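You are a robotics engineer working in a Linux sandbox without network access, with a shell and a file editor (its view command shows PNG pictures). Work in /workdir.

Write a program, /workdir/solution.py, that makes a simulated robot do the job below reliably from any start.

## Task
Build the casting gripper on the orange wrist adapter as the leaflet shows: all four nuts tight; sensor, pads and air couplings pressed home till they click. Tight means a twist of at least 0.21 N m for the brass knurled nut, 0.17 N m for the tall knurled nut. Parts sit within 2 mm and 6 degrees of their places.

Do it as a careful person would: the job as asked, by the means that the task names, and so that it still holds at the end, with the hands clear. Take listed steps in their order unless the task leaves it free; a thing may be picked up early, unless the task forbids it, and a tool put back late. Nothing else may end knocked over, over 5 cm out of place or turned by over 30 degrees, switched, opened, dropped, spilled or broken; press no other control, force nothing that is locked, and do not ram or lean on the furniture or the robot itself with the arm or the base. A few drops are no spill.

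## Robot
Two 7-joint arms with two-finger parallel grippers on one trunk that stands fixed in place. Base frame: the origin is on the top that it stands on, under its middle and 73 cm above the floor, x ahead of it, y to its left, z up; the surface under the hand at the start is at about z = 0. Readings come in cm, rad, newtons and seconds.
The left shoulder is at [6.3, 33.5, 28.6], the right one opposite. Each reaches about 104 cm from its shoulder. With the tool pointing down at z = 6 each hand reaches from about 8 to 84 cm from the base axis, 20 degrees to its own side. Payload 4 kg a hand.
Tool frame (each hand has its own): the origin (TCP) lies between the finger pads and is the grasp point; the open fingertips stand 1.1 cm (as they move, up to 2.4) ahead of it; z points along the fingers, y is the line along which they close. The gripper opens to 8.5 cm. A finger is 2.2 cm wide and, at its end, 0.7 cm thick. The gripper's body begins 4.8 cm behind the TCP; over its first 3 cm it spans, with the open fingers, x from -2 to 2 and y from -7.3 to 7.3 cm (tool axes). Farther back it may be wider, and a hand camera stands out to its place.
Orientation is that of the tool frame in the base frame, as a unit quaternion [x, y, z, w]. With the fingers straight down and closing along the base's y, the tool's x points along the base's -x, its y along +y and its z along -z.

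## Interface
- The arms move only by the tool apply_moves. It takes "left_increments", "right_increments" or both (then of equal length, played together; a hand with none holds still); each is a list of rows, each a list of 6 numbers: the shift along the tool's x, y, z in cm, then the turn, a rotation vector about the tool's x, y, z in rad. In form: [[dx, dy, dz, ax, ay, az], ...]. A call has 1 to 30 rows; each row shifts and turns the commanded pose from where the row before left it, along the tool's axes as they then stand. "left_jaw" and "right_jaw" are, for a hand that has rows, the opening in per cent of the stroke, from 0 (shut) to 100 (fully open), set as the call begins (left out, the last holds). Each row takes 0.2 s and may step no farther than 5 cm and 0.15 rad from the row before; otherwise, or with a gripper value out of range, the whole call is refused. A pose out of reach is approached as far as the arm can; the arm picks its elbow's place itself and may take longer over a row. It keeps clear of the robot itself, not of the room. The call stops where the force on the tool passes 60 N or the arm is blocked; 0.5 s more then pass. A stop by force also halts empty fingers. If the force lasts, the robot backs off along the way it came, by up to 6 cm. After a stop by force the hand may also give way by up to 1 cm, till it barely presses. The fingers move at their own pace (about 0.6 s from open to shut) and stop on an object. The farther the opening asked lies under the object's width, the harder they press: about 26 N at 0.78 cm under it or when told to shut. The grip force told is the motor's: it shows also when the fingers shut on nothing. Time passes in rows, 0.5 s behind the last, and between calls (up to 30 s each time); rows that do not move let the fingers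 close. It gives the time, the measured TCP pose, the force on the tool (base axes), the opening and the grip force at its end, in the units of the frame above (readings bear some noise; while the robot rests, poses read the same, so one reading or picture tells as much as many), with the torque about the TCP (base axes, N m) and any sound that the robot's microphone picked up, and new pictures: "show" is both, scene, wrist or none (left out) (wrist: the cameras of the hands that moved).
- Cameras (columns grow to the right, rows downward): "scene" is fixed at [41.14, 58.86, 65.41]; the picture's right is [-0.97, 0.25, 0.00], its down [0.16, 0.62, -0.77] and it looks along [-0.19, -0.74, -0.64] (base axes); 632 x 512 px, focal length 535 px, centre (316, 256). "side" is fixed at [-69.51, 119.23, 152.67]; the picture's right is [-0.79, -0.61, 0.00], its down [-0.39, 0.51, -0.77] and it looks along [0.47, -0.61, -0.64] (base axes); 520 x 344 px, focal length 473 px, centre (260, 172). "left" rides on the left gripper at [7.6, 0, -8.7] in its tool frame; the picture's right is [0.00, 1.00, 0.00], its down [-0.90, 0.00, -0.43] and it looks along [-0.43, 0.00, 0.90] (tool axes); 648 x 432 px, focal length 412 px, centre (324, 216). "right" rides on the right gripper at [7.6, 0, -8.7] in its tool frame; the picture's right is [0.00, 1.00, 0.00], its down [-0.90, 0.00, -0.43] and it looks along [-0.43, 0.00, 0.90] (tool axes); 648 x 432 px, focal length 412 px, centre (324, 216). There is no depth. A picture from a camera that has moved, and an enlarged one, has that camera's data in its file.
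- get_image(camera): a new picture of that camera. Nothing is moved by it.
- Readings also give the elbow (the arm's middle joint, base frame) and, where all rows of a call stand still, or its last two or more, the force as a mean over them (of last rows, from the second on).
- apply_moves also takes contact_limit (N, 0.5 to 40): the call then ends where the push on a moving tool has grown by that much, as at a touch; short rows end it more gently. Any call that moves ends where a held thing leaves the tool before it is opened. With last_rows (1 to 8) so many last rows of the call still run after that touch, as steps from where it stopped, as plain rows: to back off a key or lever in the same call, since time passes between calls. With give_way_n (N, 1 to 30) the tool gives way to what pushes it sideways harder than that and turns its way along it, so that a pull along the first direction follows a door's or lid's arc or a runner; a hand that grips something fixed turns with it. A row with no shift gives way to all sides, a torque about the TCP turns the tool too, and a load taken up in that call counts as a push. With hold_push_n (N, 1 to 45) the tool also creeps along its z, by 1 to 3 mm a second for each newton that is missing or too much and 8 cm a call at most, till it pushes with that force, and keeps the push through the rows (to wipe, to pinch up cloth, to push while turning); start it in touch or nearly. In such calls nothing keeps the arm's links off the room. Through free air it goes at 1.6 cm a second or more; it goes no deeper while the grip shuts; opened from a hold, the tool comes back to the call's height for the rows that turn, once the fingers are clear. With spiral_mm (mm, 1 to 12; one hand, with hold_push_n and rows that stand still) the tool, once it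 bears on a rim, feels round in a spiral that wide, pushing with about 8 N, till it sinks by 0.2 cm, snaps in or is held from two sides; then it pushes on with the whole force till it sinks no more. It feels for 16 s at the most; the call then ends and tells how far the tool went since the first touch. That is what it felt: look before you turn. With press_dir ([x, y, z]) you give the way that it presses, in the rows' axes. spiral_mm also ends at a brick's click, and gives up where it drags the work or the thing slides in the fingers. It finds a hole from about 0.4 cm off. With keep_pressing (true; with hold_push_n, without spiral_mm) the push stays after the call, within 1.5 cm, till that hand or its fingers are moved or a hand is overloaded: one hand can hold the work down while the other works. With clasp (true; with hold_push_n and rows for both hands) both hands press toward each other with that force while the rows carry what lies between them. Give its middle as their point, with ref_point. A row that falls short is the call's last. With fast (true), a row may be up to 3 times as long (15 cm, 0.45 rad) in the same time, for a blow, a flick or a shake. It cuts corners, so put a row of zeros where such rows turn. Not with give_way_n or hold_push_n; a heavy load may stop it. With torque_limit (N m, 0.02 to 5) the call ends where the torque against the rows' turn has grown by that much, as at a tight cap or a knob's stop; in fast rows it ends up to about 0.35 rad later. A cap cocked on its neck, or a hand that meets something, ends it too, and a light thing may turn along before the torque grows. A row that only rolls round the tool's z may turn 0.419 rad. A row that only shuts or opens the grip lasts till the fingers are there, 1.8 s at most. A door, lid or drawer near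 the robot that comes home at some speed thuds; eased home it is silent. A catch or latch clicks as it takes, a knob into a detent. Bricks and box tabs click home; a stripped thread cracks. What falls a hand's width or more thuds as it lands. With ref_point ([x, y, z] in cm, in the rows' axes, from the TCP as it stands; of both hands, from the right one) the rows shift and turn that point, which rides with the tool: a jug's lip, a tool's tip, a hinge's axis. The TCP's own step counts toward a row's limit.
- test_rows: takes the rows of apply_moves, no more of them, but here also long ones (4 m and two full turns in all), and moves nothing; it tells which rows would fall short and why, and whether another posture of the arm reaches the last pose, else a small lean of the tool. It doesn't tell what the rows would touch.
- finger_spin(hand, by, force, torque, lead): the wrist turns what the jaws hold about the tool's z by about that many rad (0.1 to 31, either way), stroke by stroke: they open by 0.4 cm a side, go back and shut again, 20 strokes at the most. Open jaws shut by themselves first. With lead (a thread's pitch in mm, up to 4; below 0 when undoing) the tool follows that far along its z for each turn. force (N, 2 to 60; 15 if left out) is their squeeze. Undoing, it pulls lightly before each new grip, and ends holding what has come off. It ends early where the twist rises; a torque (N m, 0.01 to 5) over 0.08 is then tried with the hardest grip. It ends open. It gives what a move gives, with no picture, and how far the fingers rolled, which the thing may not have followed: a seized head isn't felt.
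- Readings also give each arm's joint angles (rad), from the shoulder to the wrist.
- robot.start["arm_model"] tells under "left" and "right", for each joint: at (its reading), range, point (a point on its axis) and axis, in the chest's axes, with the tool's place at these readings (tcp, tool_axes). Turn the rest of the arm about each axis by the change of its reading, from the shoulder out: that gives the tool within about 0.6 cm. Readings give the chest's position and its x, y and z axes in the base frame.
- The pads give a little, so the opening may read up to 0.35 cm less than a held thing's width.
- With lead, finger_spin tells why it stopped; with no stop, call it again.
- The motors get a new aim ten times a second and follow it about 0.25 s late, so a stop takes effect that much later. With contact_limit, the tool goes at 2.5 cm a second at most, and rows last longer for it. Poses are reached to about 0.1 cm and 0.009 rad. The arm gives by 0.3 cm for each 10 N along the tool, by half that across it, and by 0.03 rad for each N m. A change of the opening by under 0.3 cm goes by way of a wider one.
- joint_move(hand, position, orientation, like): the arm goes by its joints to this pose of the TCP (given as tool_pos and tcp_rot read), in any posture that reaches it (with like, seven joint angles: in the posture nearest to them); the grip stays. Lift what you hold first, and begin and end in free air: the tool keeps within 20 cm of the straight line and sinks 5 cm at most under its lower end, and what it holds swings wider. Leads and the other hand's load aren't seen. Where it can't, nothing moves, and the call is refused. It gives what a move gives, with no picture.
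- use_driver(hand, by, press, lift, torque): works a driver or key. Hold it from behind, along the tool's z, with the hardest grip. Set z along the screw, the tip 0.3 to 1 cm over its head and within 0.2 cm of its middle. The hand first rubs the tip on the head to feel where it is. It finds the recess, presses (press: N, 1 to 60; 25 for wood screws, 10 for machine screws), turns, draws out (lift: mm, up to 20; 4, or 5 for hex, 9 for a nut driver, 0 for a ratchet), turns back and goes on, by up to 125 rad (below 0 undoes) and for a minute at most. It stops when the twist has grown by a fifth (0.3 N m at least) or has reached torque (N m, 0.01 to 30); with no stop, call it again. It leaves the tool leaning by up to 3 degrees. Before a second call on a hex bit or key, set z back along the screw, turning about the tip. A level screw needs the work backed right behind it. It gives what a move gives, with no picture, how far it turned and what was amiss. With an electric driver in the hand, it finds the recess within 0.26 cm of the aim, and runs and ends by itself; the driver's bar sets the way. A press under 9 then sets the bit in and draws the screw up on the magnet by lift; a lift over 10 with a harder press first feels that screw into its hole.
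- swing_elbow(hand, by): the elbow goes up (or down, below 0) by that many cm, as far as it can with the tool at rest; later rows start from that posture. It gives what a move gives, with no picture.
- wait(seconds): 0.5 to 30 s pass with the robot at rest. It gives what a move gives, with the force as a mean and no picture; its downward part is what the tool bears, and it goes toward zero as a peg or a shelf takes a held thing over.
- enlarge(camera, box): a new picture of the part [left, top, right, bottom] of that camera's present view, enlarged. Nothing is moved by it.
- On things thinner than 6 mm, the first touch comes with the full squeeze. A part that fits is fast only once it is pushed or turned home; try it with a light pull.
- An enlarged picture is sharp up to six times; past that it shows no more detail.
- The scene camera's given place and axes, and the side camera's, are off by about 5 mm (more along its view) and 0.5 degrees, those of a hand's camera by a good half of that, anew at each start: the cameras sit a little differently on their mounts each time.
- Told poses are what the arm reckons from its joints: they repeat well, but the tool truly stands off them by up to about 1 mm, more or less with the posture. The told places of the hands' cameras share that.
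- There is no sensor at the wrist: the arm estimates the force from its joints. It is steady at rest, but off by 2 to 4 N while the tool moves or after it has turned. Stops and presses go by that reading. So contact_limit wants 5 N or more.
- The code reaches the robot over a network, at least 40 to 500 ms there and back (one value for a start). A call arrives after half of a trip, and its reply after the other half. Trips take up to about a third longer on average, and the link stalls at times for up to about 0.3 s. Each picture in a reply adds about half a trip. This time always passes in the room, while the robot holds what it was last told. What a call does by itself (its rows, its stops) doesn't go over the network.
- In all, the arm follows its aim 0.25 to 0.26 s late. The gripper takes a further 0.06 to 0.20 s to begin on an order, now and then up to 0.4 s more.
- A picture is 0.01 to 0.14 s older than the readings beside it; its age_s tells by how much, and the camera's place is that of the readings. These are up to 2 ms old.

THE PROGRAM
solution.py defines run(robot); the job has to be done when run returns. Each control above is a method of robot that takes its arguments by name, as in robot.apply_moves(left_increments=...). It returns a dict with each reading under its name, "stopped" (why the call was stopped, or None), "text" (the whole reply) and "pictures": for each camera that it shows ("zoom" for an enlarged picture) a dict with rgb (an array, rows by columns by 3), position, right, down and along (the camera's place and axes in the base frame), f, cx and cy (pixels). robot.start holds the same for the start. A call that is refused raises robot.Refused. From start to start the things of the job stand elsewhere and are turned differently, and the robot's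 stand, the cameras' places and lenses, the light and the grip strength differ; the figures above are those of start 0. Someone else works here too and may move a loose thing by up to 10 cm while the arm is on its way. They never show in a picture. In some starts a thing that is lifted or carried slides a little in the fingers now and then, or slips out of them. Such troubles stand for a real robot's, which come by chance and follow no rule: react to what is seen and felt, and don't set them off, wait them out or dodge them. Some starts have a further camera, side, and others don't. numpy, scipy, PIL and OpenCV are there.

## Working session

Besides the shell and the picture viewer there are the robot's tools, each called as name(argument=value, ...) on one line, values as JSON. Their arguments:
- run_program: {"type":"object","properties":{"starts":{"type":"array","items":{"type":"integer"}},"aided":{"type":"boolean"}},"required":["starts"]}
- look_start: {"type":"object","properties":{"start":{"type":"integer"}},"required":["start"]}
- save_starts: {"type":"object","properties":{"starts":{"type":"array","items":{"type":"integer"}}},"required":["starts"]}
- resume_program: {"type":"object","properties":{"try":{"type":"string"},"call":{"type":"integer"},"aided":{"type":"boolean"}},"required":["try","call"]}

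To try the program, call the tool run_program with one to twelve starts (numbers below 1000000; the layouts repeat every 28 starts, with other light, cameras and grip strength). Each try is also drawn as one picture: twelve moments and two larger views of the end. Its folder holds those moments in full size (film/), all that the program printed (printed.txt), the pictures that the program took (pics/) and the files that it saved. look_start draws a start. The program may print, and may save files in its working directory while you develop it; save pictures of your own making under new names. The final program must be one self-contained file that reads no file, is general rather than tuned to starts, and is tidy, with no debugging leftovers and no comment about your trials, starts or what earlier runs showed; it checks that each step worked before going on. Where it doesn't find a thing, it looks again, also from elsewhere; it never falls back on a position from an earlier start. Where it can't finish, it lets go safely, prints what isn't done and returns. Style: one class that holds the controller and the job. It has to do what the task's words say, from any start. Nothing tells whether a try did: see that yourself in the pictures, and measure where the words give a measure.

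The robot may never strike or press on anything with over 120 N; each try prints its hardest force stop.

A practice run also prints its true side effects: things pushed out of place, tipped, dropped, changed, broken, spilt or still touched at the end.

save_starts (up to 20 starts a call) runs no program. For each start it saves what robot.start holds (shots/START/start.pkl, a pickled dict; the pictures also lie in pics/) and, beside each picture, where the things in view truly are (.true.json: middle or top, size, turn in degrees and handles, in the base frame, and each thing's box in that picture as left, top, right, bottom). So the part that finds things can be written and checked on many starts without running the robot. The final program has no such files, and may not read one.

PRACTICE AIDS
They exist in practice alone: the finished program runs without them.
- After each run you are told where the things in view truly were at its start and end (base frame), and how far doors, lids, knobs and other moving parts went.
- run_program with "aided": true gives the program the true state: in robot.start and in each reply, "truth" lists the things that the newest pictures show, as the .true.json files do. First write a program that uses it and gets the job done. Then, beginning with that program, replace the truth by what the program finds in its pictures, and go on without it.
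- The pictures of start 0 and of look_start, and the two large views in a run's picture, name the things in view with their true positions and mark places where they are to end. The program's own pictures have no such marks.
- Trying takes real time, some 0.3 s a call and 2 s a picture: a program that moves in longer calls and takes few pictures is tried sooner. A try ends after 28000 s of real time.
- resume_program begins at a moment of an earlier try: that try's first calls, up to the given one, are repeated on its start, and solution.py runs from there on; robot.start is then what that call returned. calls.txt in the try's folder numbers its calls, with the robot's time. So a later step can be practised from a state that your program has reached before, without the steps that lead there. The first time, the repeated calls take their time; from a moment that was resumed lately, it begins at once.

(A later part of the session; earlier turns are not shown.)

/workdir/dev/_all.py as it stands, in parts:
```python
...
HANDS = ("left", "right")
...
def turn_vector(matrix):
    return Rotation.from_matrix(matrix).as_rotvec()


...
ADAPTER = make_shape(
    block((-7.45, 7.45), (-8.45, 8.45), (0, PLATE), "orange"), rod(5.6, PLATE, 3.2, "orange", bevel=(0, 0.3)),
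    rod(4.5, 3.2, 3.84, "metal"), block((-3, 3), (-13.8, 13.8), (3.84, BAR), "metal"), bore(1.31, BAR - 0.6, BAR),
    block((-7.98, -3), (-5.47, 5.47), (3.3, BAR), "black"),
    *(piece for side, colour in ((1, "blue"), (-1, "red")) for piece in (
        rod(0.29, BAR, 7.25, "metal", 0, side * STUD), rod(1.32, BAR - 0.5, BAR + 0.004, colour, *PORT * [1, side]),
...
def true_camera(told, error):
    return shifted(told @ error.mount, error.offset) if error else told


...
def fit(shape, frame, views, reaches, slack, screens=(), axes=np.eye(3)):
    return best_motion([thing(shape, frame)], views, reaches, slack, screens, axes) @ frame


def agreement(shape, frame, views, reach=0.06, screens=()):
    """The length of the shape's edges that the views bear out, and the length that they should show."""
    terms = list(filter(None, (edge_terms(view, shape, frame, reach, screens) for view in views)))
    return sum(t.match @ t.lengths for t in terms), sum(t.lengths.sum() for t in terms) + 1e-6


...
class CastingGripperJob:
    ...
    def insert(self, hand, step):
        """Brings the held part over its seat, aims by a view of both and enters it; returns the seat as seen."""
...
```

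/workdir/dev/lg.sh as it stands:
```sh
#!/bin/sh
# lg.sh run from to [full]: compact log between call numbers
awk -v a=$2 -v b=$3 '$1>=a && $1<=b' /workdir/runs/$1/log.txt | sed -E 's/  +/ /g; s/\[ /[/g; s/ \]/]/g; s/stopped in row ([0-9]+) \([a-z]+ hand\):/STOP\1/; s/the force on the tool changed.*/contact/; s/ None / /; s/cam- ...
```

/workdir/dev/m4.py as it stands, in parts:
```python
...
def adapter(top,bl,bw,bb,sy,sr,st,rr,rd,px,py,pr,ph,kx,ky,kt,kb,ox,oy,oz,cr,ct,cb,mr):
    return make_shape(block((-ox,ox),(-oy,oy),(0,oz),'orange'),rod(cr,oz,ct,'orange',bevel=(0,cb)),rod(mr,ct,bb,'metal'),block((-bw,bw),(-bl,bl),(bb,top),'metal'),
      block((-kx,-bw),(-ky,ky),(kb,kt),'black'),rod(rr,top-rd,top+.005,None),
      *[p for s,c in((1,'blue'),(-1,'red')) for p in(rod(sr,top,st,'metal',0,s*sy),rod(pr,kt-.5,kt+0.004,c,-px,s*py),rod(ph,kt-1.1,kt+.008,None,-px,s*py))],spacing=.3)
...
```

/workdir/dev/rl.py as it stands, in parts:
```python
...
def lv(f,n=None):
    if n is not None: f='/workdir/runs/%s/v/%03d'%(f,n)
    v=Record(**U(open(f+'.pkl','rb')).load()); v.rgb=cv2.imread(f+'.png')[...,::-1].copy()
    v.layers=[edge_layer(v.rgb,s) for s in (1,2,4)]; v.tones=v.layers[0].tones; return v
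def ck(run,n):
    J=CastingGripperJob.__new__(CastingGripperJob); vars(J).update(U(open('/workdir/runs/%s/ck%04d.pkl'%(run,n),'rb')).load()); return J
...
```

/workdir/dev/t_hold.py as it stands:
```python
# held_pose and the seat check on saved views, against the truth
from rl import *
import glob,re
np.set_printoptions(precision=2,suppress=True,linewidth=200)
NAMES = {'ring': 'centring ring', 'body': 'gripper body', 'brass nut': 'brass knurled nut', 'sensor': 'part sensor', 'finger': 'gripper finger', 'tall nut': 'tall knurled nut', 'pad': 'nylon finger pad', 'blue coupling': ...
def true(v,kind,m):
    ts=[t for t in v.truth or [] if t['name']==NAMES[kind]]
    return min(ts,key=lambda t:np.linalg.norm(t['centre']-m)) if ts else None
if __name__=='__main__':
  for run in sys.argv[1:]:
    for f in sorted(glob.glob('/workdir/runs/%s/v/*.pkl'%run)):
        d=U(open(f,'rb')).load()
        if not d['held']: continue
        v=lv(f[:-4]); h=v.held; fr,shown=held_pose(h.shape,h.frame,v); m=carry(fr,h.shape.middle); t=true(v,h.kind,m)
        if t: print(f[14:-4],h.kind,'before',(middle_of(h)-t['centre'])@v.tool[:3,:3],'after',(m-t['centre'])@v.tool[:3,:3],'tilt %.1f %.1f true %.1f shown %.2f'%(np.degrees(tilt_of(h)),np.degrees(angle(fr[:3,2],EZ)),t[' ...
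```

```bash
cd /workdir; dev/lg.sh 016_start28 106 113 full | cut -c1-220; grep -E "in hand change|seat motion" runs/016_start28/log.txt | sed -E 's/  +/ /g' | cut -c1-150 | head -30; cat > /tmp/a.py <<'E'
import sys; sys.path.insert(0,'/workdir/dev')
from rl import *
np.set_printoptions(precision=3,suppress=True)
for r,n in (('016_start28',93),('016_start30',484)):
  J=ck(r,n)
  for h in HANDS: e=J.errors[h]; print(h,e.mount[:3,3],1000*turn_vector(e.mount[:3,:3]),e.offset,e.bias)
E
python3 /tmp/a.py; python3 dev/rl.py 016_start28 s28 43 44
```

```text
 106 255.3 play r 8 {cl'20'} at [36.32 22.03 10.49] err [0.05 0.07 0.01] [-1 -2 -4] F [-2 0 -3] Tz -0.31 w 2.48 q [1.3 1. 0.6 1. -0.6 1.3 -0.2] 
 106 255.3 > insert right step0:ring
 107 258.3 play r 11 at [35.8 -17.69 12.58] err [-0.02 0.01 -0.06] [5 -2 0] F [-1 2 -2] Tz 0.02 w 2.48 q [0.8 0.4 0.4 2.2 -0.2 0.7 1.6] 
 108 258.3 look r v043 
 108 258.3 in hand change [-0.1 0.06 -0.] [0.2 0.47 -0.] agree [15.4 27.3] est-true [0.14 -0.05 -0.03] tilt 0.6 true 0 yaw 74.8 true -68.0
 108 258.3 seat motion [0.07 -0.25 -0.03] [1. 3. 0.]
 108 258.3 > enter right . [35.91 -18.05 4.57]/[0.2 74.9]
 109 261.2 play r 9 {cl'15'} at [35.8 -17.81 8.49] err [-0. 0.03 -0.03] [3 -4 -1] F [1 0 0] Tz -0.04 w 2.48 q [0.7 0.4 0.3 2.2 -0.3 0.5 1.6] 
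 109 261.2 off [0.01 0.04 0.97]
 110 262.6 play r 7 {cl'6'} at [35.79 -17.8 8.13] err [-0.01 0.04 0.01] [1 -5 -1] F [-1 -1 1] Tz 0.09 w 2.48 q [0.7 0.5 0.3 2.2 -0.3 0.5 1.6] STOP4 contact
 110 262.6 off [0. 0.05 0.61]
 111 264.4 play r 5 {cl'12'} at [35.84 -17.81 7.83] err [0.04 0.03 -0.01] [3 -4 -1] F [-1 1 2] Tz 0.01 w 2.44 q [0.7 0.5 0.3 2.2 -0.3 0.5 1.6] STOP5 contact
 111 264.4 off [0.05 0.04 0.31]
 111 264.4 > feel_for_seat right
 112 265.7 play r 3 at [35.84 -17.81 7.81] err [-0.06 0.03 0.27] [4 -5 -1] F [-3 -1 8] Tz -0.06 w 2.44 q [0.7 0.5 0.3 2.2 -0.3 0.5 1.6] 
 113 266.6 play r 1 at [35.84 -17.8 7.81] err [-0.02 -0.06 0.27] [1 -5 -3] F [-3 -4 9] Tz -0.04 w 2.44 q [0.7 0.5 0.3 2.2 -0.3 0.5 1.6] 
 108 258.3 in hand change [-0.1 0.06 -0. ] [ 0.2 0.47 -0. ] agree [15.4 27.3] est-true [ 0.14 -0.05 -0.03] tilt 0.6 true 0 yaw 74.8 true -68.0
 108 258.3 seat motion [ 0.07 -0.25 -0.03] [1. 3. 0.]
 137 297.3 in hand change [-0.17 0.01 0.16] [-0.14 17.8 0.02] agree [12.4 21.7] est-true [ 0.09 -0.32 -0.3 ] tilt 18.0 true 19 yaw 58.6 true -79.0
 139 299.4 in hand change [ 0. 0. -0.] [ 0. 0.06 -0. ] agree [12.6 22. ] est-true [ 0.2 -0.35 -0.15] tilt 0.3 true 0 yaw 74.6 true -65.0
 139 299.4 seat motion [ 0.05 -0.32 -0.04] [1. 2. 0.]
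 169 339.7 in hand change [ 0. -0. -0.01] [ 0.03 -0.07 -0.01] agree [14. 22.] est-true [ 0.3 -0.31 -0.14] tilt 0.2 true 1 yaw 104.6 true -34.0
 169 339.7 seat motion [ 0.03 -0.3 -0.01] [ 1. 1. -2.]
 201 381.2 in hand change [ 0. 0. -0.] [-0.01 -0. 0. ] agree [14.3 22. ] est-true [ 0.35 -0.27 -0.12] tilt 0.2 true 1 yaw 104.8 true -34.0
 201 381.2 seat motion [ 0.06 -0.29 -0.01] [ 1. 1. -2.]
 253 475.3 in hand change [0.1 0.06 0. ] [-0.39 0.18 0. ] agree [15.6 27.5] est-true [ 0.12 -0.07 -0.04] tilt 0.5 true 1 yaw -105.2 true -64.0
 253 475.3 seat motion [ 0.01 -0.26 -0.03] [ 1. 2. -0.]
 284 516.3 in hand change [ 0.2 0.03 -0.3 ] [-0.31 13.21 0.04] agree [ 8.4 24. ] est-true [-0.05 0.05 0.19] tilt 13.2 true 18 yaw -91.0 true -54.0
 297 543.4 in hand change [-0.06 0.06 -0. ] [ 0.18 0.33 -0. ] agree [16.2 27.6] est-true [ 0.11 -0.1 -0.03] tilt 0.2 true 0 yaw -89.9 true -53.0
 297 543.4 seat motion [ 0.03 -0.24 -0.03] [ 1. 2. -1.]
 303 552.2 seat motion [ 0.01 -0.22 -0.03] [ 1. 2. -0.]
 311 566.9 in hand change [-0.12 0.03 0. ] [ 0.63 -0.27 0.14] agree [24.8 52.6] est-true [-0.04 -0.13 0.1 ] tilt 0.8 true 0 yaw -0.5 true -90.0
 311 566.9 seat motion [-0. -0.28 -0.06] [-0. 1. 0.]
 320 580.2 seat motion [ 0.02 -0.27 -0.05] [ 1. 1. -2.]
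 347 646.8 in hand change [ 0.01 0.01 -0. ] [-0.23 0.63 0.03] agree [ 6.5 13.6] est-true [0.01 0.18 0.05] tilt 0.9 true 0 yaw 14.9 true -26.0
 347 646.8 seat motion [-0.05 -0.01 -0.02] [ 1. -1. -1.]
 368 756.3 seat motion [-0.03 0.01 -0.06] [-1. 0. 0.]
 371 764.0 seat motion [-0.05 -0.18 -0.01] [ 0. -1. -3.]
 379 782.7 in hand change [0. 0.05 0.05] [ 0.06 -3.14 0.07] agree [ 9.4 20.6] est-true [-0.07 -0.04 0.09] tilt 86.9 true 87 yaw 121.4 true -151.0
 391 811.2 in hand change [-0.01 0.05 0. ] [-0.02 0.29 0.03] agree [5.8 9.1] est-true [-0.11 0.01 0.07] tilt 7.7 true 6 yaw 105.1 true 172.0
 403 837.1 in hand change [-0. 0.05 -0.03] [ 0.45 2.99 -0.01] agree [ 6.9 11.2] est-true [ 0.07 -0.1 -0.04] tilt 3.0 true 0 yaw -150.4 true -83.0
 403 837.1 seat motion [ 0.09 -0.26 -0.03] [ 0. -0. 2.]
 457 1111.9 seat motion [-0.03 -0.24 -0.03] [-2. 0. 1.]
 460 1121.9 seat motion [ 0.18 0.05 -0.01] [0. 0. 2.]
 470 1154.0 in hand change [0.03 0.01 0. ] [-0.19 -0.31 0.11] agree [4.6 7.9] est-true [0.17 0.2 0.03] tilt 0.4 true 0 yaw 79.8 true 144.0
 484 1188.8 in hand change [-0.03 -0.01 -0. ] [-0.15 -0.32 -0. ] agree [3.8 8.2] est-true [ 0.09 0.23 -0.03] tilt 0.7 true 1 yaw -90.3 true -27.0
left [ 0.212 -0.03  -0.437] [3.046 1.425 2.404] [0.011 0.047 0.056] [ 0.068  0.054 -0.114]
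right [0.126 0.486 0.092] [ 7.007 -0.236  2.133] [-0.011 -0.047  0.148] [ 0.029 -0.065  0.052]
left [0.154 0.026 0.107] [ 2.523 -4.579 -1.294] [0.042 0.103 0.09 ] [-0.141 -0.034 -0.073]
right [-0.207 -0.064 -0.103] [-0.657  1.016 -0.44 ] [-0.042 -0.103  0.08 ] [-0.021  0.086  0.065]
```

View /workdir/pics/s28.png

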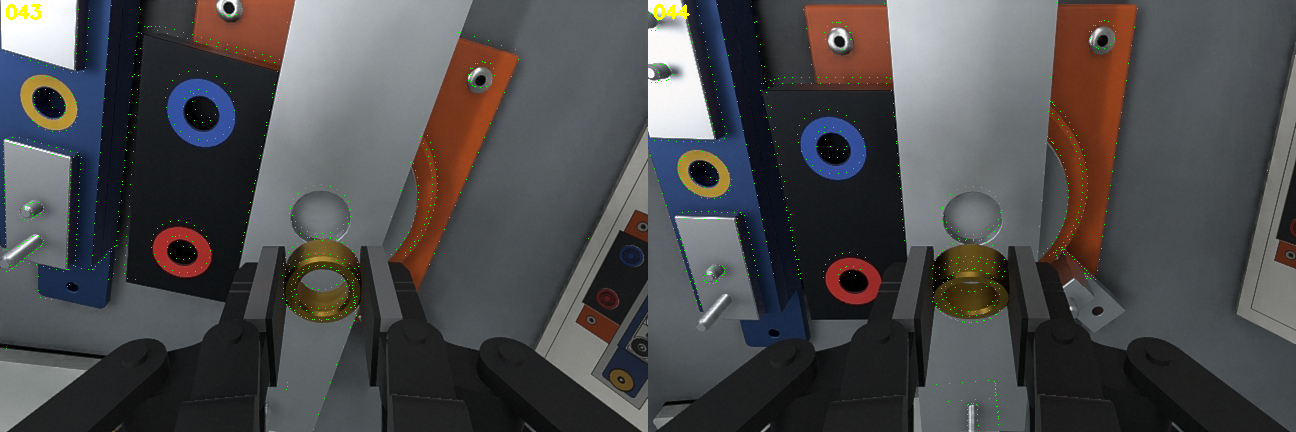

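```bash
cd /workdir; awk '$1>=112 && $1<=136' runs/016_start28/log.txt | grep play | sed -E 's/  +/ /g; s/\[ /[/g; s/.* at //; s/\] \[[^]]*\] F/] F/; s/ Tz.* w / w /; s/ q .*//' | paste - - | cut -c1-200; dev/lg.sh 016_start28 253 258 full | cut -c1-150;  dev/lg.sh 016_start28 297 303 full | cut -c1-150; for r in runs/01[456]_*; do echo $r; grep -A14 "insert .* step0:ring" $r/log.txt | grep -E " off |est-true" | head -4 | sed -E 's/  +/ /g' | cut -c1-130; done
```

```text
[35.84 -17.81 7.81] err [-0.06 0.03 0.27] F [-3 -1 8] w 2.44	[35.84 -17.8 7.81] err [-0.02 -0.06 0.27] F [-3 -4 9] w 2.44
[35.83 -17.79 7.82] err [0.1 -0.08 0.28] F [-1 -4 9] w 2.44	[35.82 -17.78 7.82] err [0.19 0.06 0.28] F [2 -2 8] w 2.44
[35.81 -17.79 7.82] err [0.11 0.23 0.28] F [0 1 7] w 2.44	[35.84 -17.83 7.81] err [-0.07 0.21 0.27] F [-2 2 8] w 2.44
[35.85 -17.83 7.8 ] err [-0.2 0.01 0.26] F [-3 0 10] w 2.44	[35.85 -17.8 7.81] err [-0.09 -0.19 0.27] F [-1 -6 10] w 2.44
[35.82 -17.77 7.8 ] err [0.17 -0.19 0.26] F [1 -6 8] w 2.44	[35.75 -17.78 7.83] err [0.27 0.06 0.29] F [4 -2 7] w 2.44
[35.78 -17.86 7.83] err [0.15 0.29 0.29] F [4 3 5] w 2.44	[35.85 -17.9 7.8 ] err [-0.14 0.27 0.26] F [-2 3 8] w 2.44
[35.87 -17.88 7.8 ] err [-0.33 -0.04 0.26] F [-4 -4 10] w 2.44	[35.86 -17.76 7.81] err [-0.15 -0.28 0.27] F [-1 -8 10] w 2.44
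[35.78 -17.58 7.85] err [0.2 -0.13 0.31] F [4 -6 6] w 2.44	[35.75 -17.59 7.85] err [0.42 0.25 0.31] F [8 1 3] w 2.44
[35.78 -18.01 7.81] err [0.23 0.27 0.27] F [3 4 5] w 2.44	[35.82 -18. 7.79] err [-0.24 0.3 0.25] F [-4 4 9] w 2.44
[35.87 -17.97 7.81] err [-0.48 -0.13 0.27] F [-8 -3 11] w 2.44	[35.88 -17.74 7.82] err [-0.21 -0.39 0.28] F [-2 -10 10] w 2.44
[35.77 -17.48 7.86] err [0.27 -0.16 0.32] F [3 -6 7] w 2.44	[35.74 -17.55 7.84] err [0.56 0.29 0.3 ] F [9 3 2] w 2.44
[35.8 -17.83 7.86] err [-0. 0.01 0.02] F [0 0 -2] w 2.44	[35.7 -17.82 12.59] err [-0.1 0.02 -0.01] F [0 -1 -1] w 2.44
[35.7 -17.54 12.71] err [-0.08 0.03 0.06] F [0 0 -1] w 2.44	
 253 475.3 look r v053 
 253 475.3 in hand change [0.1 0.06 0.] [-0.39 0.18 0.] agree [15.6 27.5] est-true [0.12 -0.07 -0.04] tilt 0.5 true 1 yaw -105.2 true -64.0
 253 475.3 seat motion [0.01 -0.26 -0.03] [1. 2. -0.]
 253 475.3 > enter right . [35.85 -18.05 4.57]/[0.1 -105.2]
 254 478.2 play r 9 {cl'15'} at [35.63 -18.11 8.47] err [-0.18 -0.04 -0.01] [1 1 4] F [0 0 1] Tz 0.19 w 2.48 q [0.6 0.4 0.2 2.2 -0.2 0.5 1.8] 
 255 479.1 play r 1 {cl'15'} at [35.78 -17.98 8.47] err [-0.21 0.05 -0.03] [-4 0 4] F [0 0 -2] Tz -0.07 w 2.48 q [0.6 0.4 0.2 2.2 -0.2 0.5 1.8] 
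 256 480.1 play r 1 {cl'15'} at [35.83 -18.07 8.47] err [-0.19 0.05 -0.04] [-7 -2 3] F [0 0 0] Tz -0.04 w 2.48 q [0.6 0.4 0.2 2.2 -0.2 0.5 1.8] 
 256 480.1 off [0.02 -0.01 0.99]
 257 481.7 play r 7 {cl'6'} at [35.83 -18.08 8.1] err [-0.19 0.04 -0.01] [-5 -3 3] F [1 -1 1] Tz -0.09 w 2.48 q [0.6 0.5 0.2 2.2 -0.2 0.5 1.8] STOP5 c
 257 481.7 off [0.03 -0.01 0.62]
 258 483.4 play r 5 {cl'12'} at [35.89 -18.13 7.82] err [-0.13 -0.01 0.] [-4 -1 3] F [-1 -2 1] Tz -0.08 w 2.48 q [0.6 0.5 0.2 2.2 -0.2 0.5 1.8] STOP5 
 258 483.4 off [0.08 -0.06 0.34]
 258 483.4 > feel_for_seat right
 297 543.4 look r v056 
 297 543.4 in hand change [-0.06 0.06 -0.] [0.18 0.33 -0.] agree [16.2 27.6] est-true [0.11 -0.1 -0.03] tilt 0.2 true 0 yaw -89.9 true -53.0
 297 543.4 seat motion [0.03 -0.24 -0.03] [1. 2. -1.]
 297 543.4 > enter right . [35.87 -18.03 4.57]/[0.1 -90.2]
 298 546.3 play r 9 {cl'15'} at [35.5 -17.76 8.67] err [-0.19 0.1 0.08] [-3 2 6] F [-1 -2 -2] Tz 0.03 w 2.48 q [0.6 0.4 0.2 2.2 -0.1 0.5 1.7] 
 299 547.3 play r 1 {cl'15'} at [35.71 -17.85 8.63] err [-0.18 0.11 0.13] [-4 2 4] F [1 1 2] Tz -0.03 w 2.48 q [0.6 0.4 0.2 2.2 -0.1 0.5 1.7] 
 299 547.3 off [0.01 0.01 1.04]
 300 549.4 play r 7 {cl'6'} at [35.73 -17.86 7.82] err [-0.16 0.1 -0.] [-4 2 4] F [0 0 -1] Tz 0.06 w 2.48 q [0.6 0.5 0.1 2.2 -0.1 0.5 1.7] STOP7 conta
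 300 549.4 off [0.03 -0. 0.23]
 300 549.4 < enter True 
 300 549.4 < insert [35.87 -18.03 4.57]/[0.1 -90.2] 
 301 550.7 play r 1 3.28 at [35.73 -17.86 7.81] err [-0.16 0.1 -0.01] [-4 2 4] F [0 -1 -2] Tz 0.06 w 3.28 q [0.6 0.5 0.1 2.2 -0.1 0.5 1.7] 
 302 552.2 play r 4 at [35.67 -17.87 15.36] err [-0.17 0.08 0.04] [-2 -3 4] F [-2 0 -2] Tz 0.06 w 3.28 q [0.6 0.3 0.2 2.1 -0.1 0.7 1.7] 
 303 552.2 look r v057 
 303 552.2 seat motion [0.01 -0.22 -0.03] [1. 2. -0.]
 303 552.2 seen-seat True est-true [0.04 0.2 0.02] tilt 0.0 true 0 yaw -90.1 true -52.0 [0. 0. 0.]
 303 552.2 > advance step1:body
 303 552.2 > plan_for step1:body
 303 552.2 < plan_for plan(right body@[23.61 -16.57 3.2] T0 s24.1 c40 g0.10 tool [23.81 -11.23 3.33]/[165.7 87.9] open 5.8 place None) 
 303 552.2 > take plan(right body@[23.61 -16.57 3.2] T0 s24.1 c40 g0.10 tool [23.81 -11.23 3.33]/[165.7 87.9] open 5.8 place None)
runs/014_start28
 99 223.2 in hand change [-0.01 0.03 0. ] [ 0.56 0.6 -0.01] agree [12.8 26.8] est-true [0.18 0.14 0.35] tilt 0.9 true 3 yaw 45.0 t
 103 228.8 off [-0.01 0.05 1.04]
 104 230.2 off [-0.01 0.06 0.91]
 105 231.9 off [0.03 0.06 0.85]
runs/014_start39
 106 205.4 in hand change [-0.01 -0.01 -0. ] [-0.11 0.05 0. ] agree [17.1 27.7] est-true [ 0.03 0.06 -0.07] tilt 0.3 true 0 yaw -1
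 107 208.1 off [-0.04 -0.01 1.04]
 108 210.3 off [-0. -0.04 0.05]
runs/014_start49
 87 176.3 in hand change [-0.02 0.05 -0. ] [-0.49 -0.36 0. ] agree [14.9 25.7] est-true [0.02 0.13 0.02] tilt 0.7 true 1 yaw -135.
 91 181.4 off [ 0.01 -0.01 0.94]
 92 183.4 off [ 0.04 0.02 -0.01]
runs/014_start54
 96 198.3 in hand change [-0.01 -0.02 0. ] [ 0.05 -0.62 -0.01] agree [13.4 25.2] est-true [-0.07 -0.08 0.05] tilt 0.8 true 0 yaw 8
 98 201.8 off [0.01 0.03 0.99]
 99 203.4 off [0.03 0.08 0.57]
 100 205.1 off [0.02 0.07 0.47]
runs/015_start28
runs/015_start30
 68 151.5 in hand change [-0.01 -0.01 0. ] [-0.32 -0.36 -0. ] agree [11.8 25.9] est-true [-0.02 0.09 -0.02] tilt 0.6 true 0 yaw -1
 72 157.0 off [ 0.01 -0.03 0.97]
 73 159.2 off [-0.01 -0.03 0.04]
runs/015_start43
runs/015_start44
runs/016_start28
 108 258.3 in hand change [-0.1 0.06 -0. ] [ 0.2 0.47 -0. ] agree [15.4 27.3] est-true [ 0.14 -0.05 -0.03] tilt 0.6 true 0 yaw 74.
 109 261.2 off [0.01 0.04 0.97]
 110 262.6 off [0. 0.05 0.61]
 111 264.4 off [0.05 0.04 0.31]
runs/016_start30
 72 155.6 in hand change [-0.03 -0.02 0. ] [-0.19 -0.32 0. ] agree [13.1 27.6] est-true [-0.12 0. -0.02] tilt 0.4 true 0 yaw -105.
 74 159.5 off [-0.03 -0.02 0.96]
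 75 161.0 off [-0.08 -0.01 0.57]
 76 162.8 off [-0.01 -0.01 0.34]
runs/016_start43
 102 244.8 in hand change [-0.01 -0. 0. ] [ 0.05 -0.36 0. ] agree [13.7 26.2] est-true [0.05 0.09 0.05] tilt 0.5 true 0 yaw 134.9 
 104 249.1 off [-0.03 0.01 1.01]
 105 251.5 off [-0. 0.01 0.06]
runs/016_start44
 114 252.3 in hand change [-0. 0.03 -0.03] [ 0.03 -0.28 0. ] agree [16.6 26.6] est-true [-0.01 -0.05 0.01] tilt 0.5 true 0 yaw 14.
 118 257.5 off [-0.09 0.02 1.05]
 119 259.2 off [-0.05 -0.02 0.58]
 120 260.9 off [-0.04 0.01 0.38]
```

```bash
cd /workdir; cat > /tmp/a.py <<'E'
import sys; sys.path.insert(0,'/workdir/dev')
from rl import *
np.set_printoptions(precision=2,suppress=True)
r='016_start28'; J=ck(r,93)
for n in list(range(1,15))+[43,53,56,57]:
    v=lv(r,n); v.camera=true_camera(v.told,J.errors[v.hand])
    m=fit(ADAPTER,J.adapter.frame,[v],(0.5,0.4,0.3,0.2,0.15,0.1,0.07),(0.3,0.3,0.05,0.002,0.002,0.005))
    print(n,v.hand,v.camera[:3,3],v.camera[:3,2],v.camera[:3,0],(m-J.adapter.frame)[:3,3],np.round(agreement(ADAPTER,J.adapter.frame,[v],0.1)),np.round(agreement(ADAPTER,m,[v],0.1)))
E
python3 /tmp/a.py; grep -E "play r" runs/016_start28/log.txt | head -12 | sed -E 's/  +/ /g; s/ err.* q / q /'
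```

```text
1 right [ 36.11 -14.11  46.03] [-0.   -0.24 -0.97] [ 1. -0. -0.] [-0.02  0.01  0.03] [140. 229.] [146. 229.]
2 right [ 31.55 -11.59  24.23] [ 0.24 -0.45 -0.86] [ 0.88  0.47 -0.  ] [ 0.   -0.23 -0.06] [ 60. 177.] [104. 180.]
3 right [ 40.92 -14.5   24.07] [-0.46 -0.24 -0.86] [ 0.47 -0.88 -0.  ] [ 0.07 -0.31 -0.04] [ 19. 192.] [135. 194.]
4 right [ 37.88 -23.7   24.12] [-0.24  0.45 -0.86] [-0.88 -0.47  0.  ] [ 0.02 -0.4  -0.02] [ 50. 175.] [132. 172.]
5 right [28.63 -6.37 45.05] [-0.    0.23 -0.97] [-1.  0.  0.] [-0.04  0.06  0.03] [ 32. 128.] [ 36. 127.]
6 right [ 28.62 -20.44  45.01] [ 0.    0.24 -0.97] [-1. -0. -0.] [-0.04  0.04  0.04] [ 71. 244.] [ 81. 243.]
7 right [ 28.63 -34.48  45.07] [-0.    0.24 -0.97] [-1.  0.  0.] [-0.02 -0.17  0.  ] [ 80. 262.] [ 94. 262.]
8 right [ 28.65 -48.47  45.03] [-0.    0.24 -0.97] [-1.  0.  0.] [-0.  -0.1  0. ] [ 66. 205.] [ 72. 207.]
9 right [ 28.6  -62.43  45.1 ] [ 0.    0.23 -0.97] [-1.    0.01 -0.  ] [0.04 0.09 0.  ] [14. 64.] [16. 63.]
10 left [ 41.46 -14.    24.22] [-0.45 -0.26 -0.86] [ 0.49 -0.87  0.  ] [0.   0.   0.03] [116. 211.] [120. 210.]
11 left [ 38.34 -24.18  24.19] [-0.26  0.45 -0.86] [-0.87 -0.49  0.  ] [-0.    0.01 -0.01] [121. 182.] [122. 182.]
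12 left [ 28.12 -21.02  24.29] [ 0.45  0.25 -0.86] [-0.49  0.87  0.  ] [ 0.    0.01 -0.04] [ 94. 196.] [100. 196.]
13 left [28.51  7.11 45.44] [-0.    0.24 -0.97] [-1.    0.01  0.  ] [0. 0. 0.] [0. 0.] [0. 0.]
14 left [28.43 21.16 45.41] [ 0.    0.24 -0.97] [-1.  0. -0.] [0. 0. 0.] [0. 0.] [0. 0.]
43 right [ 34.07 -10.65  21.36] [ 0.11 -0.41 -0.91] [0.97 0.25 0.  ] [ 0.06 -0.25 -0.03] [ 28. 136.] [ 92. 135.]
53 right [ 32.   -11.25  21.32] [ 0.21 -0.37 -0.9 ] [0.87 0.5  0.  ] [ 0.   -0.26 -0.03] [ 46. 139.] [ 85. 137.]
56 right [ 31.95 -11.1   21.54] [ 0.22 -0.37 -0.9 ] [0.87 0.5  0.  ] [ 0.03 -0.24 -0.03] [ 30. 138.] [ 87. 141.]
57 right [ 32.09 -11.44  24.03] [ 0.22 -0.37 -0.9 ] [0.87 0.49 0.01] [-0.   -0.22 -0.03] [ 62. 166.] [ 99. 166.]
 3 5.7 play r 1 None at [ 41.18 -35.45 36. ] q [ 2. -0.6 1.3 1.6 0.6 1.7 2.5] 
 5 13.4 play r 4 8.50 at [ 35.93 -19.48 35.89] q [ 0.3 -0. 0.1 1.7 -0.2 1.4 1.4] 
 8 18.4 play r 5 8.50 at [ 35.31 -18.6 16.02] q [ 0.5 0.3 -0.1 2.1 0.2 0.8 1.4] 
 10 21.9 play r 12 8.50 at [ 33.65 -18.1 15.97] q [ 0.7 0.3 0.2 2.1 -0.1 0.9 0.1] 
 12 25.6 play r 12 8.50 at [ 34.15 -16.44 15.95] q [ 0.9 0.3 0.5 2.1 -0.3 0.8 -1.2] 
 14 27.9 play r 6 8.50 at [28.72 -0.94 34.85] q [ 1.6 0.4 0.8 1.4 -0.1 1.6 -2.3] 
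 16 30.0 play r 4 8.50 at [ 28.77 -14.99 34.82] q [ 1.6 0. 0.8 1.7 0.1 1.5 -2.3] 
 18 32.0 play r 4 8.50 at [ 28.74 -29.02 34.88] q [ 1.5 -0.3 0.8 1.9 0.3 1.6 -2.3] 
 20 33.9 play r 4 8.50 at [ 28.74 -42.93 34.86] q [ 1.4 -0.6 0.9 1.9 0.6 1.7 -2.1] 
 22 35.8 play r 4 8.50 at [ 28.7 -56.99 34.91] q [ 1.3 -0.7 1. 1.8 0.8 1.8 -1.8] 
 34 58.8 play r 10 8.50 at [ 22.46 -18.37 28.54] q [ 1.2 -0.2 0.3 2.1 0.1 1.2 -2.9] 
 36 63.6 play r 7 None at [ 36.14 -33.03 31.58] q [ 1.7 -0.4 1.3 1.9 0.4 1.4 -1.7] 
```

```bash
cd /workdir; dev/lg.sh 016_start28 320 340 | cut -c1-190; echo; dev/lg.sh 016_start43 106 175 | cut -c1-190 | head -70
```

```text
 320 580.2 look r v060 
 320 580.2 seen-seat True est-true [0.04 0.1 0.] tilt 0.0 true 0 yaw -0.1 true -90.0 [0. 0. 0.]
 320 580.2 > advance step2:brass nut
 320 580.2 < plan_for plan(right brass nut@[25.86 -39.71 2.49] T0 s5.9 c18 g0.68 tool [26.13 -39.78 4.82]/[173.1 -15.] open 4.1 place None) 
 322 584.9 look r v061 
 322 584.9 moved [0.24,0.00] brass nut@[25.91 -39.47 2.49] T0 s4.6 est-true [0.11 -0.17 -0.01] tilt 0.0 true 0 yaw 0.0 true -38.0
 324 590.0 play r 2 {cl'9'} at [26.05 -39.41 4.77] F [-1 0 1] w 4.16 
 326 592.6 ! take the right hand did not get hold of the brass nut
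 326 592.6 ! advance the right hand did not get hold of the brass nut
 326 592.6 > recover
 327 594.5 > advance step2:brass nut
 327 594.5 > search brass nut
 329 598.3 look r v062 
 331 601.9 look r v063 
 331 601.9 > take_stock [v062,v063]
 333 604.5 look r v064 
 333 604.5 examined [19.54 -39.51 2.8] brass nut@[19.21 -39.67 2.49] T0 s11.5 est-true [0.11 -0.07 -0.01] tilt 0.0 true 0 yaw 0.0 true -40.0
 333 604.5 < plan_for plan(left brass nut@[19.21 -39.67 2.49] T0 s11.5 c25 g0.42 tool [19.35 -39.43 4.82]/[173.1 60.] open 4.1 place None) 
 337 619.7 ! take the left hand finds no way to [20. -39. 12.]
 337 619.7 ! advance the left hand finds no way to [20. -39. 12.]
 337 619.7 > recover
 337 619.7 > advance step2:brass nut
 337 619.7 < plan_for plan(left brass nut@[19.21 -39.67 2.49] T0 s11.5 c23 g0.42 tool [19.35 -39.43 4.82]/[173.1 60.] open 4.1 place None) 
 340 626.5 look l v065 
 340 626.5 moved [0.24,0.00] brass nut@[19.22 -39.43 2.49] T0 s3.6 est-true [0.12 0.17 -0.01] tilt 0.0 true 0 yaw -0.0 true -40.0

 108 254.9 look r v037 
 108 254.9 seen-seat True est-true [0.05 0.06 0.02] tilt 0.0 true 0 yaw 135.0 true -29.0 [0. 0. 0.]
 108 254.9 > advance step1:body
 108 254.9 < plan_for plan(right body@[23.36 -53.44 3.21] T0 s109.9 c21 g0.62 tool [23.99 -60.33 3.11]/[162.2 -84.8] open 5.8 place [9.86 -83.94 0.01]/[0. 180.]) cpu 1
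 110 261.2 look r v038 
 110 261.2 moved [0.05,0.00] body@[23.33 -53.4 3.2] T0 s54.8 est-true [0.03 0.1 0.] tilt 0.0 true 0 yaw 5.3 true -85.0
 112 267.2 play r 2 {cl'9'} at [23.84 -60.21 3.11] F [1 0 0] w 5.84 
 114 273.0 play r 9 {cl'20'} at [23.89 -60.29 10.57] F [0 0 -6] w 4.41 
 114 273.0 > put_down right [9.86 -83.94 0.01]/[0. 180.]
 116 279.1 look r v039 
 116 279.1 in hand change [0. -0. -0.06] [-0.33 2.6 -0.09] agree [14.7 45.] est-true [0.11 0.3 1.27] tilt 3.4 true 12 yaw 179.9 true 90.0
 117 283.6 play r 15 {cl'12'} at [9.7 -77.04 3.52] F [-1 0 -2] w 4.41 
 117 283.6 off [-0.18 0.08 0.83]
 118 285.9 play r 10 {cl'5'} at [9.66 -77. 3.21] F [1 0 -4] w 4.41 STOP7 contact
 118 285.9 off [-0.2 0.12 0.54]
 119 287.4 play r 8 {cl'5'} at [9.69 -77.05 3.22] F [0 0 -4] w 4.41 STOP3 contact
 121 290.3 > advance step1:body
 121 290.3 < plan_for plan(right body@[9.86 -83.94 3.21] T0 s54.8 c3 g0.67 tool [9.86 -83.94 3.38]/[180. -90.] open 5.8 place None) 
 123 296.3 look r v040 
 123 296.3 moved [0.23,0.00] body@[9.63 -83.96 3.2] T0 s55.2 est-true [0.03 0.04 0.] tilt 0.0 true 0 yaw 179.8 true 90.0
 125 301.9 play r 2 {cl'9'} at [9.41 -83.89 3.26] F [0 -1 0] w 5.84 
 127 307.7 play r 9 {cl'20'} at [9.46 -83.89 10.84] F [1 0 -6] w 4.41 
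 129 313.4 look r v041 
 129 313.4 in hand change [-0. -0. -0.] [0.3 -0.49 0.03] agree [37.9 55.7] est-true [0.03 0.04 -0.03] tilt 0.4 true 0 yaw -0.4 true -90.0
 130 316.8 play r 9 {cl'15'} at [35.76 -53.08 10.92] F [-1 1 -6] w 4.41 
 131 317.8 play r 1 {cl'15'} at [35.84 -53. 11.01] F [0 0 -6] w 4.41 
 131 317.8 off [-0.01 0.02 2.52]
 132 321.1 play r 15 {cl'6'} at [35.87 -52.99 9.22] F [-1 -1 -5] w 4.41 STOP12 contact
 132 321.1 off [0.02 0.03 0.73]
 133 322.8 play r 6 {cl'12'} at [35.88 -53. 9.22] F [0 0 -5] w 4.41 STOP4 contact
 133 322.8 off [0.03 0.02 0.73]
 133 322.8 > feel_for_seat right
 156 355.3 < feel_for_seat caught 
 156 355.3 off [-0.05 0.02 0.71]
 157 357.0 play r 6 {cl'12'} at [35.89 -52.97 9.2] F [0 0 -5] w 4.41 STOP4 contact
 157 357.0 off [0.04 0.04 0.71]
 160 359.9 look r v042 
 162 365.3 look r v043 
 164 369.1 look l v044 
 164 369.1 seen-seat False est-true [-0.01 -0.07 0.02] tilt 1.3 true 3 yaw -0.0 true -90.0 [0.02 -0. 0.62]
 164 369.1 ! advance the body is not fast in its place
 164 369.1 > recover
 164 369.1 > advance step1:body
 164 369.1 < plan_for plan(right body@[35.89 -52.87 9.02] T1 s55.2 c3 g0.67 tool [35.9 -52.87 9.19]/[178.7 -90.] open 5.8 place None) 
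 166 372.0 look r v045 
 166 372.0 moved [0.26,0.01] body@[35.93 -52.73 8.81] T2 s50.3 est-true [0.03 0.07 -0.19] tilt 1.7 true 3 yaw 0.0 true -90.0
 168 377.7 play r 2 {cl'9'} at [35.91 -52.71 8.98] F [0 1 0] w 5.84 
 170 381.3 play r 11 {cl'20'} at [35.88 -52.67 8.84] F [0 -2 0] w 4.41 STOP3 contact
 170 381.3 ! take the body caught on something
 170 381.3 ! advance the body caught on something
 170 381.3 > recover
 170 381.3 > put_aside right
 170 381.3 > put_down right [9.86 -92.94 0.]/[0. 60.]
 172 389.7 play r 14 {cl'12'} at [9.6 -92.71 4.11] F [0 -2 -4] w 4.41 
 172 389.7 off [-0.25 0.24 0.72]
 173 392.3 play r 9 {cl'5'} at [9.59 -92.74 3.27] F [-1 0 -3] w 4.41 
 173 392.3 off [-0.25 0.19 -0.12]
 175 395.6 > advance step1:body
 175 395.6 < plan_for plan(right body@[9.86 -92.94 3.2] T0 s50.3 c1 g0.67 tool [9.86 -92.94 3.37]/[180. -30.] open 5.8 place None) 
```

```bash
cd /workdir; dev/lg.sh 016_start28 333 340 full | cut -c1-200; dev/lg.sh 016_start28 507 540 | grep -v " look " | cut -c1-180; cat dev/t_cal.py; cat dev/data.py
```

```text
 333 604.5 look r v064 
 333 604.5 examined [19.54 -39.51 2.8] brass nut@[19.21 -39.67 2.49] T0 s11.5 est-true [0.11 -0.07 -0.01] tilt 0.0 true 0 yaw 0.0 true -40.0
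 333 604.5 > plan_for step2:brass nut
 333 604.5 < plan_for plan(left brass nut@[19.21 -39.67 2.49] T0 s11.5 c25 g0.42 tool [19.35 -39.43 4.82]/[173.1 60.] open 4.1 place None) 
 333 604.5 > take plan(left brass nut@[19.21 -39.67 2.49] T0 s11.5 c25 g0.42 tool [19.35 -39.43 4.82]/[173.1 60.] open 4.1 place None)
 333 604.5 > make_way right [..]
 334 610.9 play r 17 at [30.66 -49.86 31.65] err [-0.11 0.1 0.07] [3 0 -2] F [-2 0 0] Tz 0.07 w 8.48 q [0.8 0.4 1.9 1.9 -0.4 1.4 -0.6] 
 335 617.0 play l 23 4.14 at [21.8 -37.68 13.8] err [2. 0.97 1.48] [1 -17 9] F [0 -1 0] Tz 0.24 w 4.16 q [1.3 1.1 0. 0.5 -0.1 1.4 -2.4] 
 336 618.1 play l 1 4.14 at [21.78 -37.68 13.77] err [1.98 0.97 1.45] [1 -17 7] F [0 0 -1] Tz 0.28 w 4.16 q [1.3 1.1 0. 0.5 -0.1 1.4 -2.4] 
 337 619.7 play l 1 4.14 at [21.68 -37.76 13.67] err [1.88 0.89 1.35] [1 -17 7] F [0 1 -2] Tz 0.22 w 4.16 q [1.3 1.1 0. 0.5 -0.1 1.4 -2.4] 
 337 619.7 ! take the left hand finds no way to [20. -39. 12.]
 337 619.7 ! advance the left hand finds no way to [20. -39. 12.]
 337 619.7 > recover
 337 619.7 > advance step2:brass nut
 337 619.7 > plan_for step2:brass nut
 337 619.7 < plan_for plan(left brass nut@[19.21 -39.67 2.49] T0 s11.5 c23 g0.42 tool [19.35 -39.43 4.82]/[173.1 60.] open 4.1 place None) 
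 337 619.7 > take plan(left brass nut@[19.21 -39.67 2.49] T0 s11.5 c23 g0.42 tool [19.35 -39.43 4.82]/[173.1 60.] open 4.1 place None)
 337 619.7 > make_way right [..]
 338 625.4 play r 24 at [34.48 -23.91 31.65] err [-0.19 0.25 0.07] [-6 -3 7] F [-1 1 0] Tz -0.05 w 8.48 q [1. -0. 0.7 1.9 0. 1.3 1.2] 
 339 626.5 play l 1 4.14 at [19.8 -38.61 12.36] err [-0. 0.04 0.04] [1 3 0] F [0 1 -2] Tz 0.3 w 4.16 q [1.3 1.2 -0. 0.4 -0.1 1.4 -2.4] 
 340 626.5 look l v065 
 340 626.5 moved [0.24,0.00] brass nut@[19.22 -39.43 2.49] T0 s3.6 est-true [0.12 0.17 -0.01] tilt 0.0 true 0 yaw -0.0 true -40.0
 507 1231.7 seen-seat True est-true [0.05 0. 0.] tilt 0.0 true 0 yaw 89.9 true 90.0 [0. 0. 0.]
 507 1231.7 > advance step6:finger
 507 1231.7 < plan_for plan(right finger@[42.14 -24.8 3.03] T0 s19.7 c23 g0.18 tool [41.63 -24.29 4.08]/[156.4 -45.7] open 3.0 place [45.8 -36.41 0.]/[7.4 90.]) cpu 1
 509 1238.3 moved [0.05,0.01] finger@[42.11 -24.8 3.03] T0 s13.6 est-true [0.01 -0.1 0.03] tilt 0.0 true 0 yaw -45.0 true -45.0
 511 1243.8 play r 2 {cl'9'} at [41.56 -24.23 4.01] F [-1 1 -1] w 3.0 
 513 1248.5 play r 9 {cl'20'} at [41.61 -24.14 11.57] F [-1 -2 2] w 2.41 
 513 1248.5 > put_down right [45.8 -36.41 0.]/[7.4 90.]
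 514 1253.5 HEARD thud
 514 1253.5 play r 21 at [45.81 -34.66 10.9] F [-1 -2 0] w 0.0 EXC
 514 1253.5 ! put_down the finger slipped out of the right hand
 514 1253.5 ! advance the finger slipped out of the right hand
 514 1253.5 > recover
 515 1254.4 play r 6 at [45.83 -34.69 11.] F [0 -2 1] w 0.0 STOP2 the held thing left the tool; cp is now the measured one
 515 1254.4 > advance step6:finger
 515 1254.4 > search finger
 519 1260.1 > take_stock [v086,v087]
 521 1262.6 examined [47.32 -27.57 1.3] finger@[47.23 -26.65 2.2] T0 s25.9 est-true [0.03 -0.15 0.] tilt 0.0 true 0 yaw 79.4 true 79.0
 521 1262.6 < plan_for plan(right finger@[47.23 -26.65 2.2] T0 s25.9 c10 g0.67 tool [46.99 -27.93 3.57]/[180. -100.6] open 3.8 place None) 
 523 1268.7 moved [0.09,0.01] finger@[47.17 -26.69 2.2] T0 s13.9 est-true [-0.03 -0.19 0.] tilt 0.0 true 0 yaw 78.9 true 79.0
 525 1273.8 play r 2 {cl'9'} at [46.8 -27.96 3.51] F [0 1 -2] w 3.83 
 527 1278.7 play r 9 {cl'20'} at [46.83 -27.96 11.08] F [-2 -1 0] w 2.41 
 529 1285.4 in hand change [-0.04 0.03 -0.] [-0.4 -0.63 0.21] agree [8.8 22.] est-true [0.08 -0.04 0.05] tilt 0.9 true 0 yaw -90.7 true -91.0
 530 1288.4 play r 9 {cl'15'} at [35.8 -21.19 15.43] F [-2 1 0] w 2.41 
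 530 1288.4 off [-0.03 0.03 2.58]
 531 1290.0 play r 15 {cl'6'} at [35.76 -21.2 15.04] F [1 0 0] w 2.41 STOP5 contact
 531 1290.0 off [-0.07 0.02 2.19]
 532 1291.7 play r 13 {cl'12'} at [35.78 -21.12 14.88] F [0 -1 0] w 2.41 STOP5 contact
 532 1291.7 off [-0.05 0.1 2.03]
 532 1291.7 > feel_for_seat right
 534 1293.9 < feel_for_seat sank 
 534 1293.9 off [0.04 -0.01 1.75]
 535 1297.0 play r 11 {cl'12'} at [35.85 -21.28 12.93] F [-1 -4 1] w 2.41 STOP11 contact
 535 1297.0 off [0.02 -0.05 0.08]
 540 1306.9 seen-seat True est-true [0.13 0.2 0.] tilt 0.0 true 0 yaw -90.1 true -90.0 [0. 0. 0.]
 540 1306.9 > advance step7:tall nut
 540 1306.9 < plan_for plan(right tall nut@[35.64 -47.73 3.38] T0 s10.0 c2 g0.73 tool [35.64 -47.73 6.57]/[180. -45.] open 3.9 place None) 
from t_hold import *
for run in sys.argv[1:]:
    L=open('/workdir/runs/%s/log.txt'%run).read()
    looks=re.findall(r'look (\w) v(\d+) cam-tcp \[(.*?)\]',L)
    cks=sorted(glob.glob('/workdir/runs/%s/ck*.pkl'%run)); J=ck(run,int(cks[0][-8:-4]))
    for h in HANDS:
        A=[];b=[];bs=[np.zeros(3)]
        raw=ck(run,int(cks[-1][-8:-4])).errors[h].biases[1:]
        for (hh,n,d),r in zip([l for l in looks if l[0]==h[0]],raw):
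            t=U(open('/workdir/runs/%s/v/%s.pkl'%(run,n),'rb')).load()['tool']
            A.append(np.hstack([np.eye(3),t[:3,:3]])); b.append(r)
        A=np.vstack(A);b=np.hstack(b); x=np.linalg.solve(A.T@A+.3*np.eye(6),A.T@b); e=J.errors[h]
        print(run,h,len(b)//3,'world',x[:3],'tool',x[3:],'res',(b-A@x).reshape(-1,3).std(0),'| mount',e.mount[:3,3],(1000*turn_vector(e.mount[:3,:3])).round(),'off',e.offset)
import glob,pickle,numpy as np
from types import SimpleNamespace as Record
NAMES={'centring ring':'ring','gripper body':'body','brass knurled nut':'brass nut','part sensor':'sensor','gripper finger':'finger','tall knurled nut':'tall nut','nylon finger pad':'pad','blue air coupling':'blue coupling','red air coupling':'red coupling'}
DIRS={int(d.split('start')[1])%28:d for p in ('009','010','011') for d in glob.glob(f'/workdir/runs/{p}_*')}
def layout(g,L):
    d=pickle.load(open(DIRS[L]+'/log.pkl','rb')); E={h:Record(**e) for h,e in d['errors'].items()}; V=[]; known=[]
    ROB=np.vstack([g['MAST']]+[g['column_balls'](g['read_arm'](d['start'],h)) for h in g['HANDS']])
    for e in d['log']:
        T=e['told']; v=g['make_view'](dict(rgb=e['rgb'],position=T[:3,3],right=T[:3,0],down=T[:3,1],along=T[:3,2],f=e['f'],cx=e['centre'][0]+.5,cy=e['centre'][1]+.5),e['hand'],E[e['hand']])
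        v.tool=g['shifted'](v.told@g['inverse'](g['CAMERA']),E[e['hand']].offset); v.screens=[g['thing'](g['finger_screen'](round(e['width'],1)),v.tool)]
        v.robot=ROB; v.tag=e['tag']; v.joints=e['joints']; V.append(v)
        for t in e['truth']:
            if not any(k['name']==t['name'] and np.linalg.norm(np.subtract(k['centre'],t['centre']))<.5 for k in known): known.append(t)
    for t in known: t['kind']=NAMES.get(t['name'])
    return Record(survey=[v for v in V if v.tag=='survey'],close=[v for v in V if v.tag!='survey'],truth=known,parts=[t for t in known if t['kind']],adapter=d['adapter'],errors=E,start=d['start'])
```

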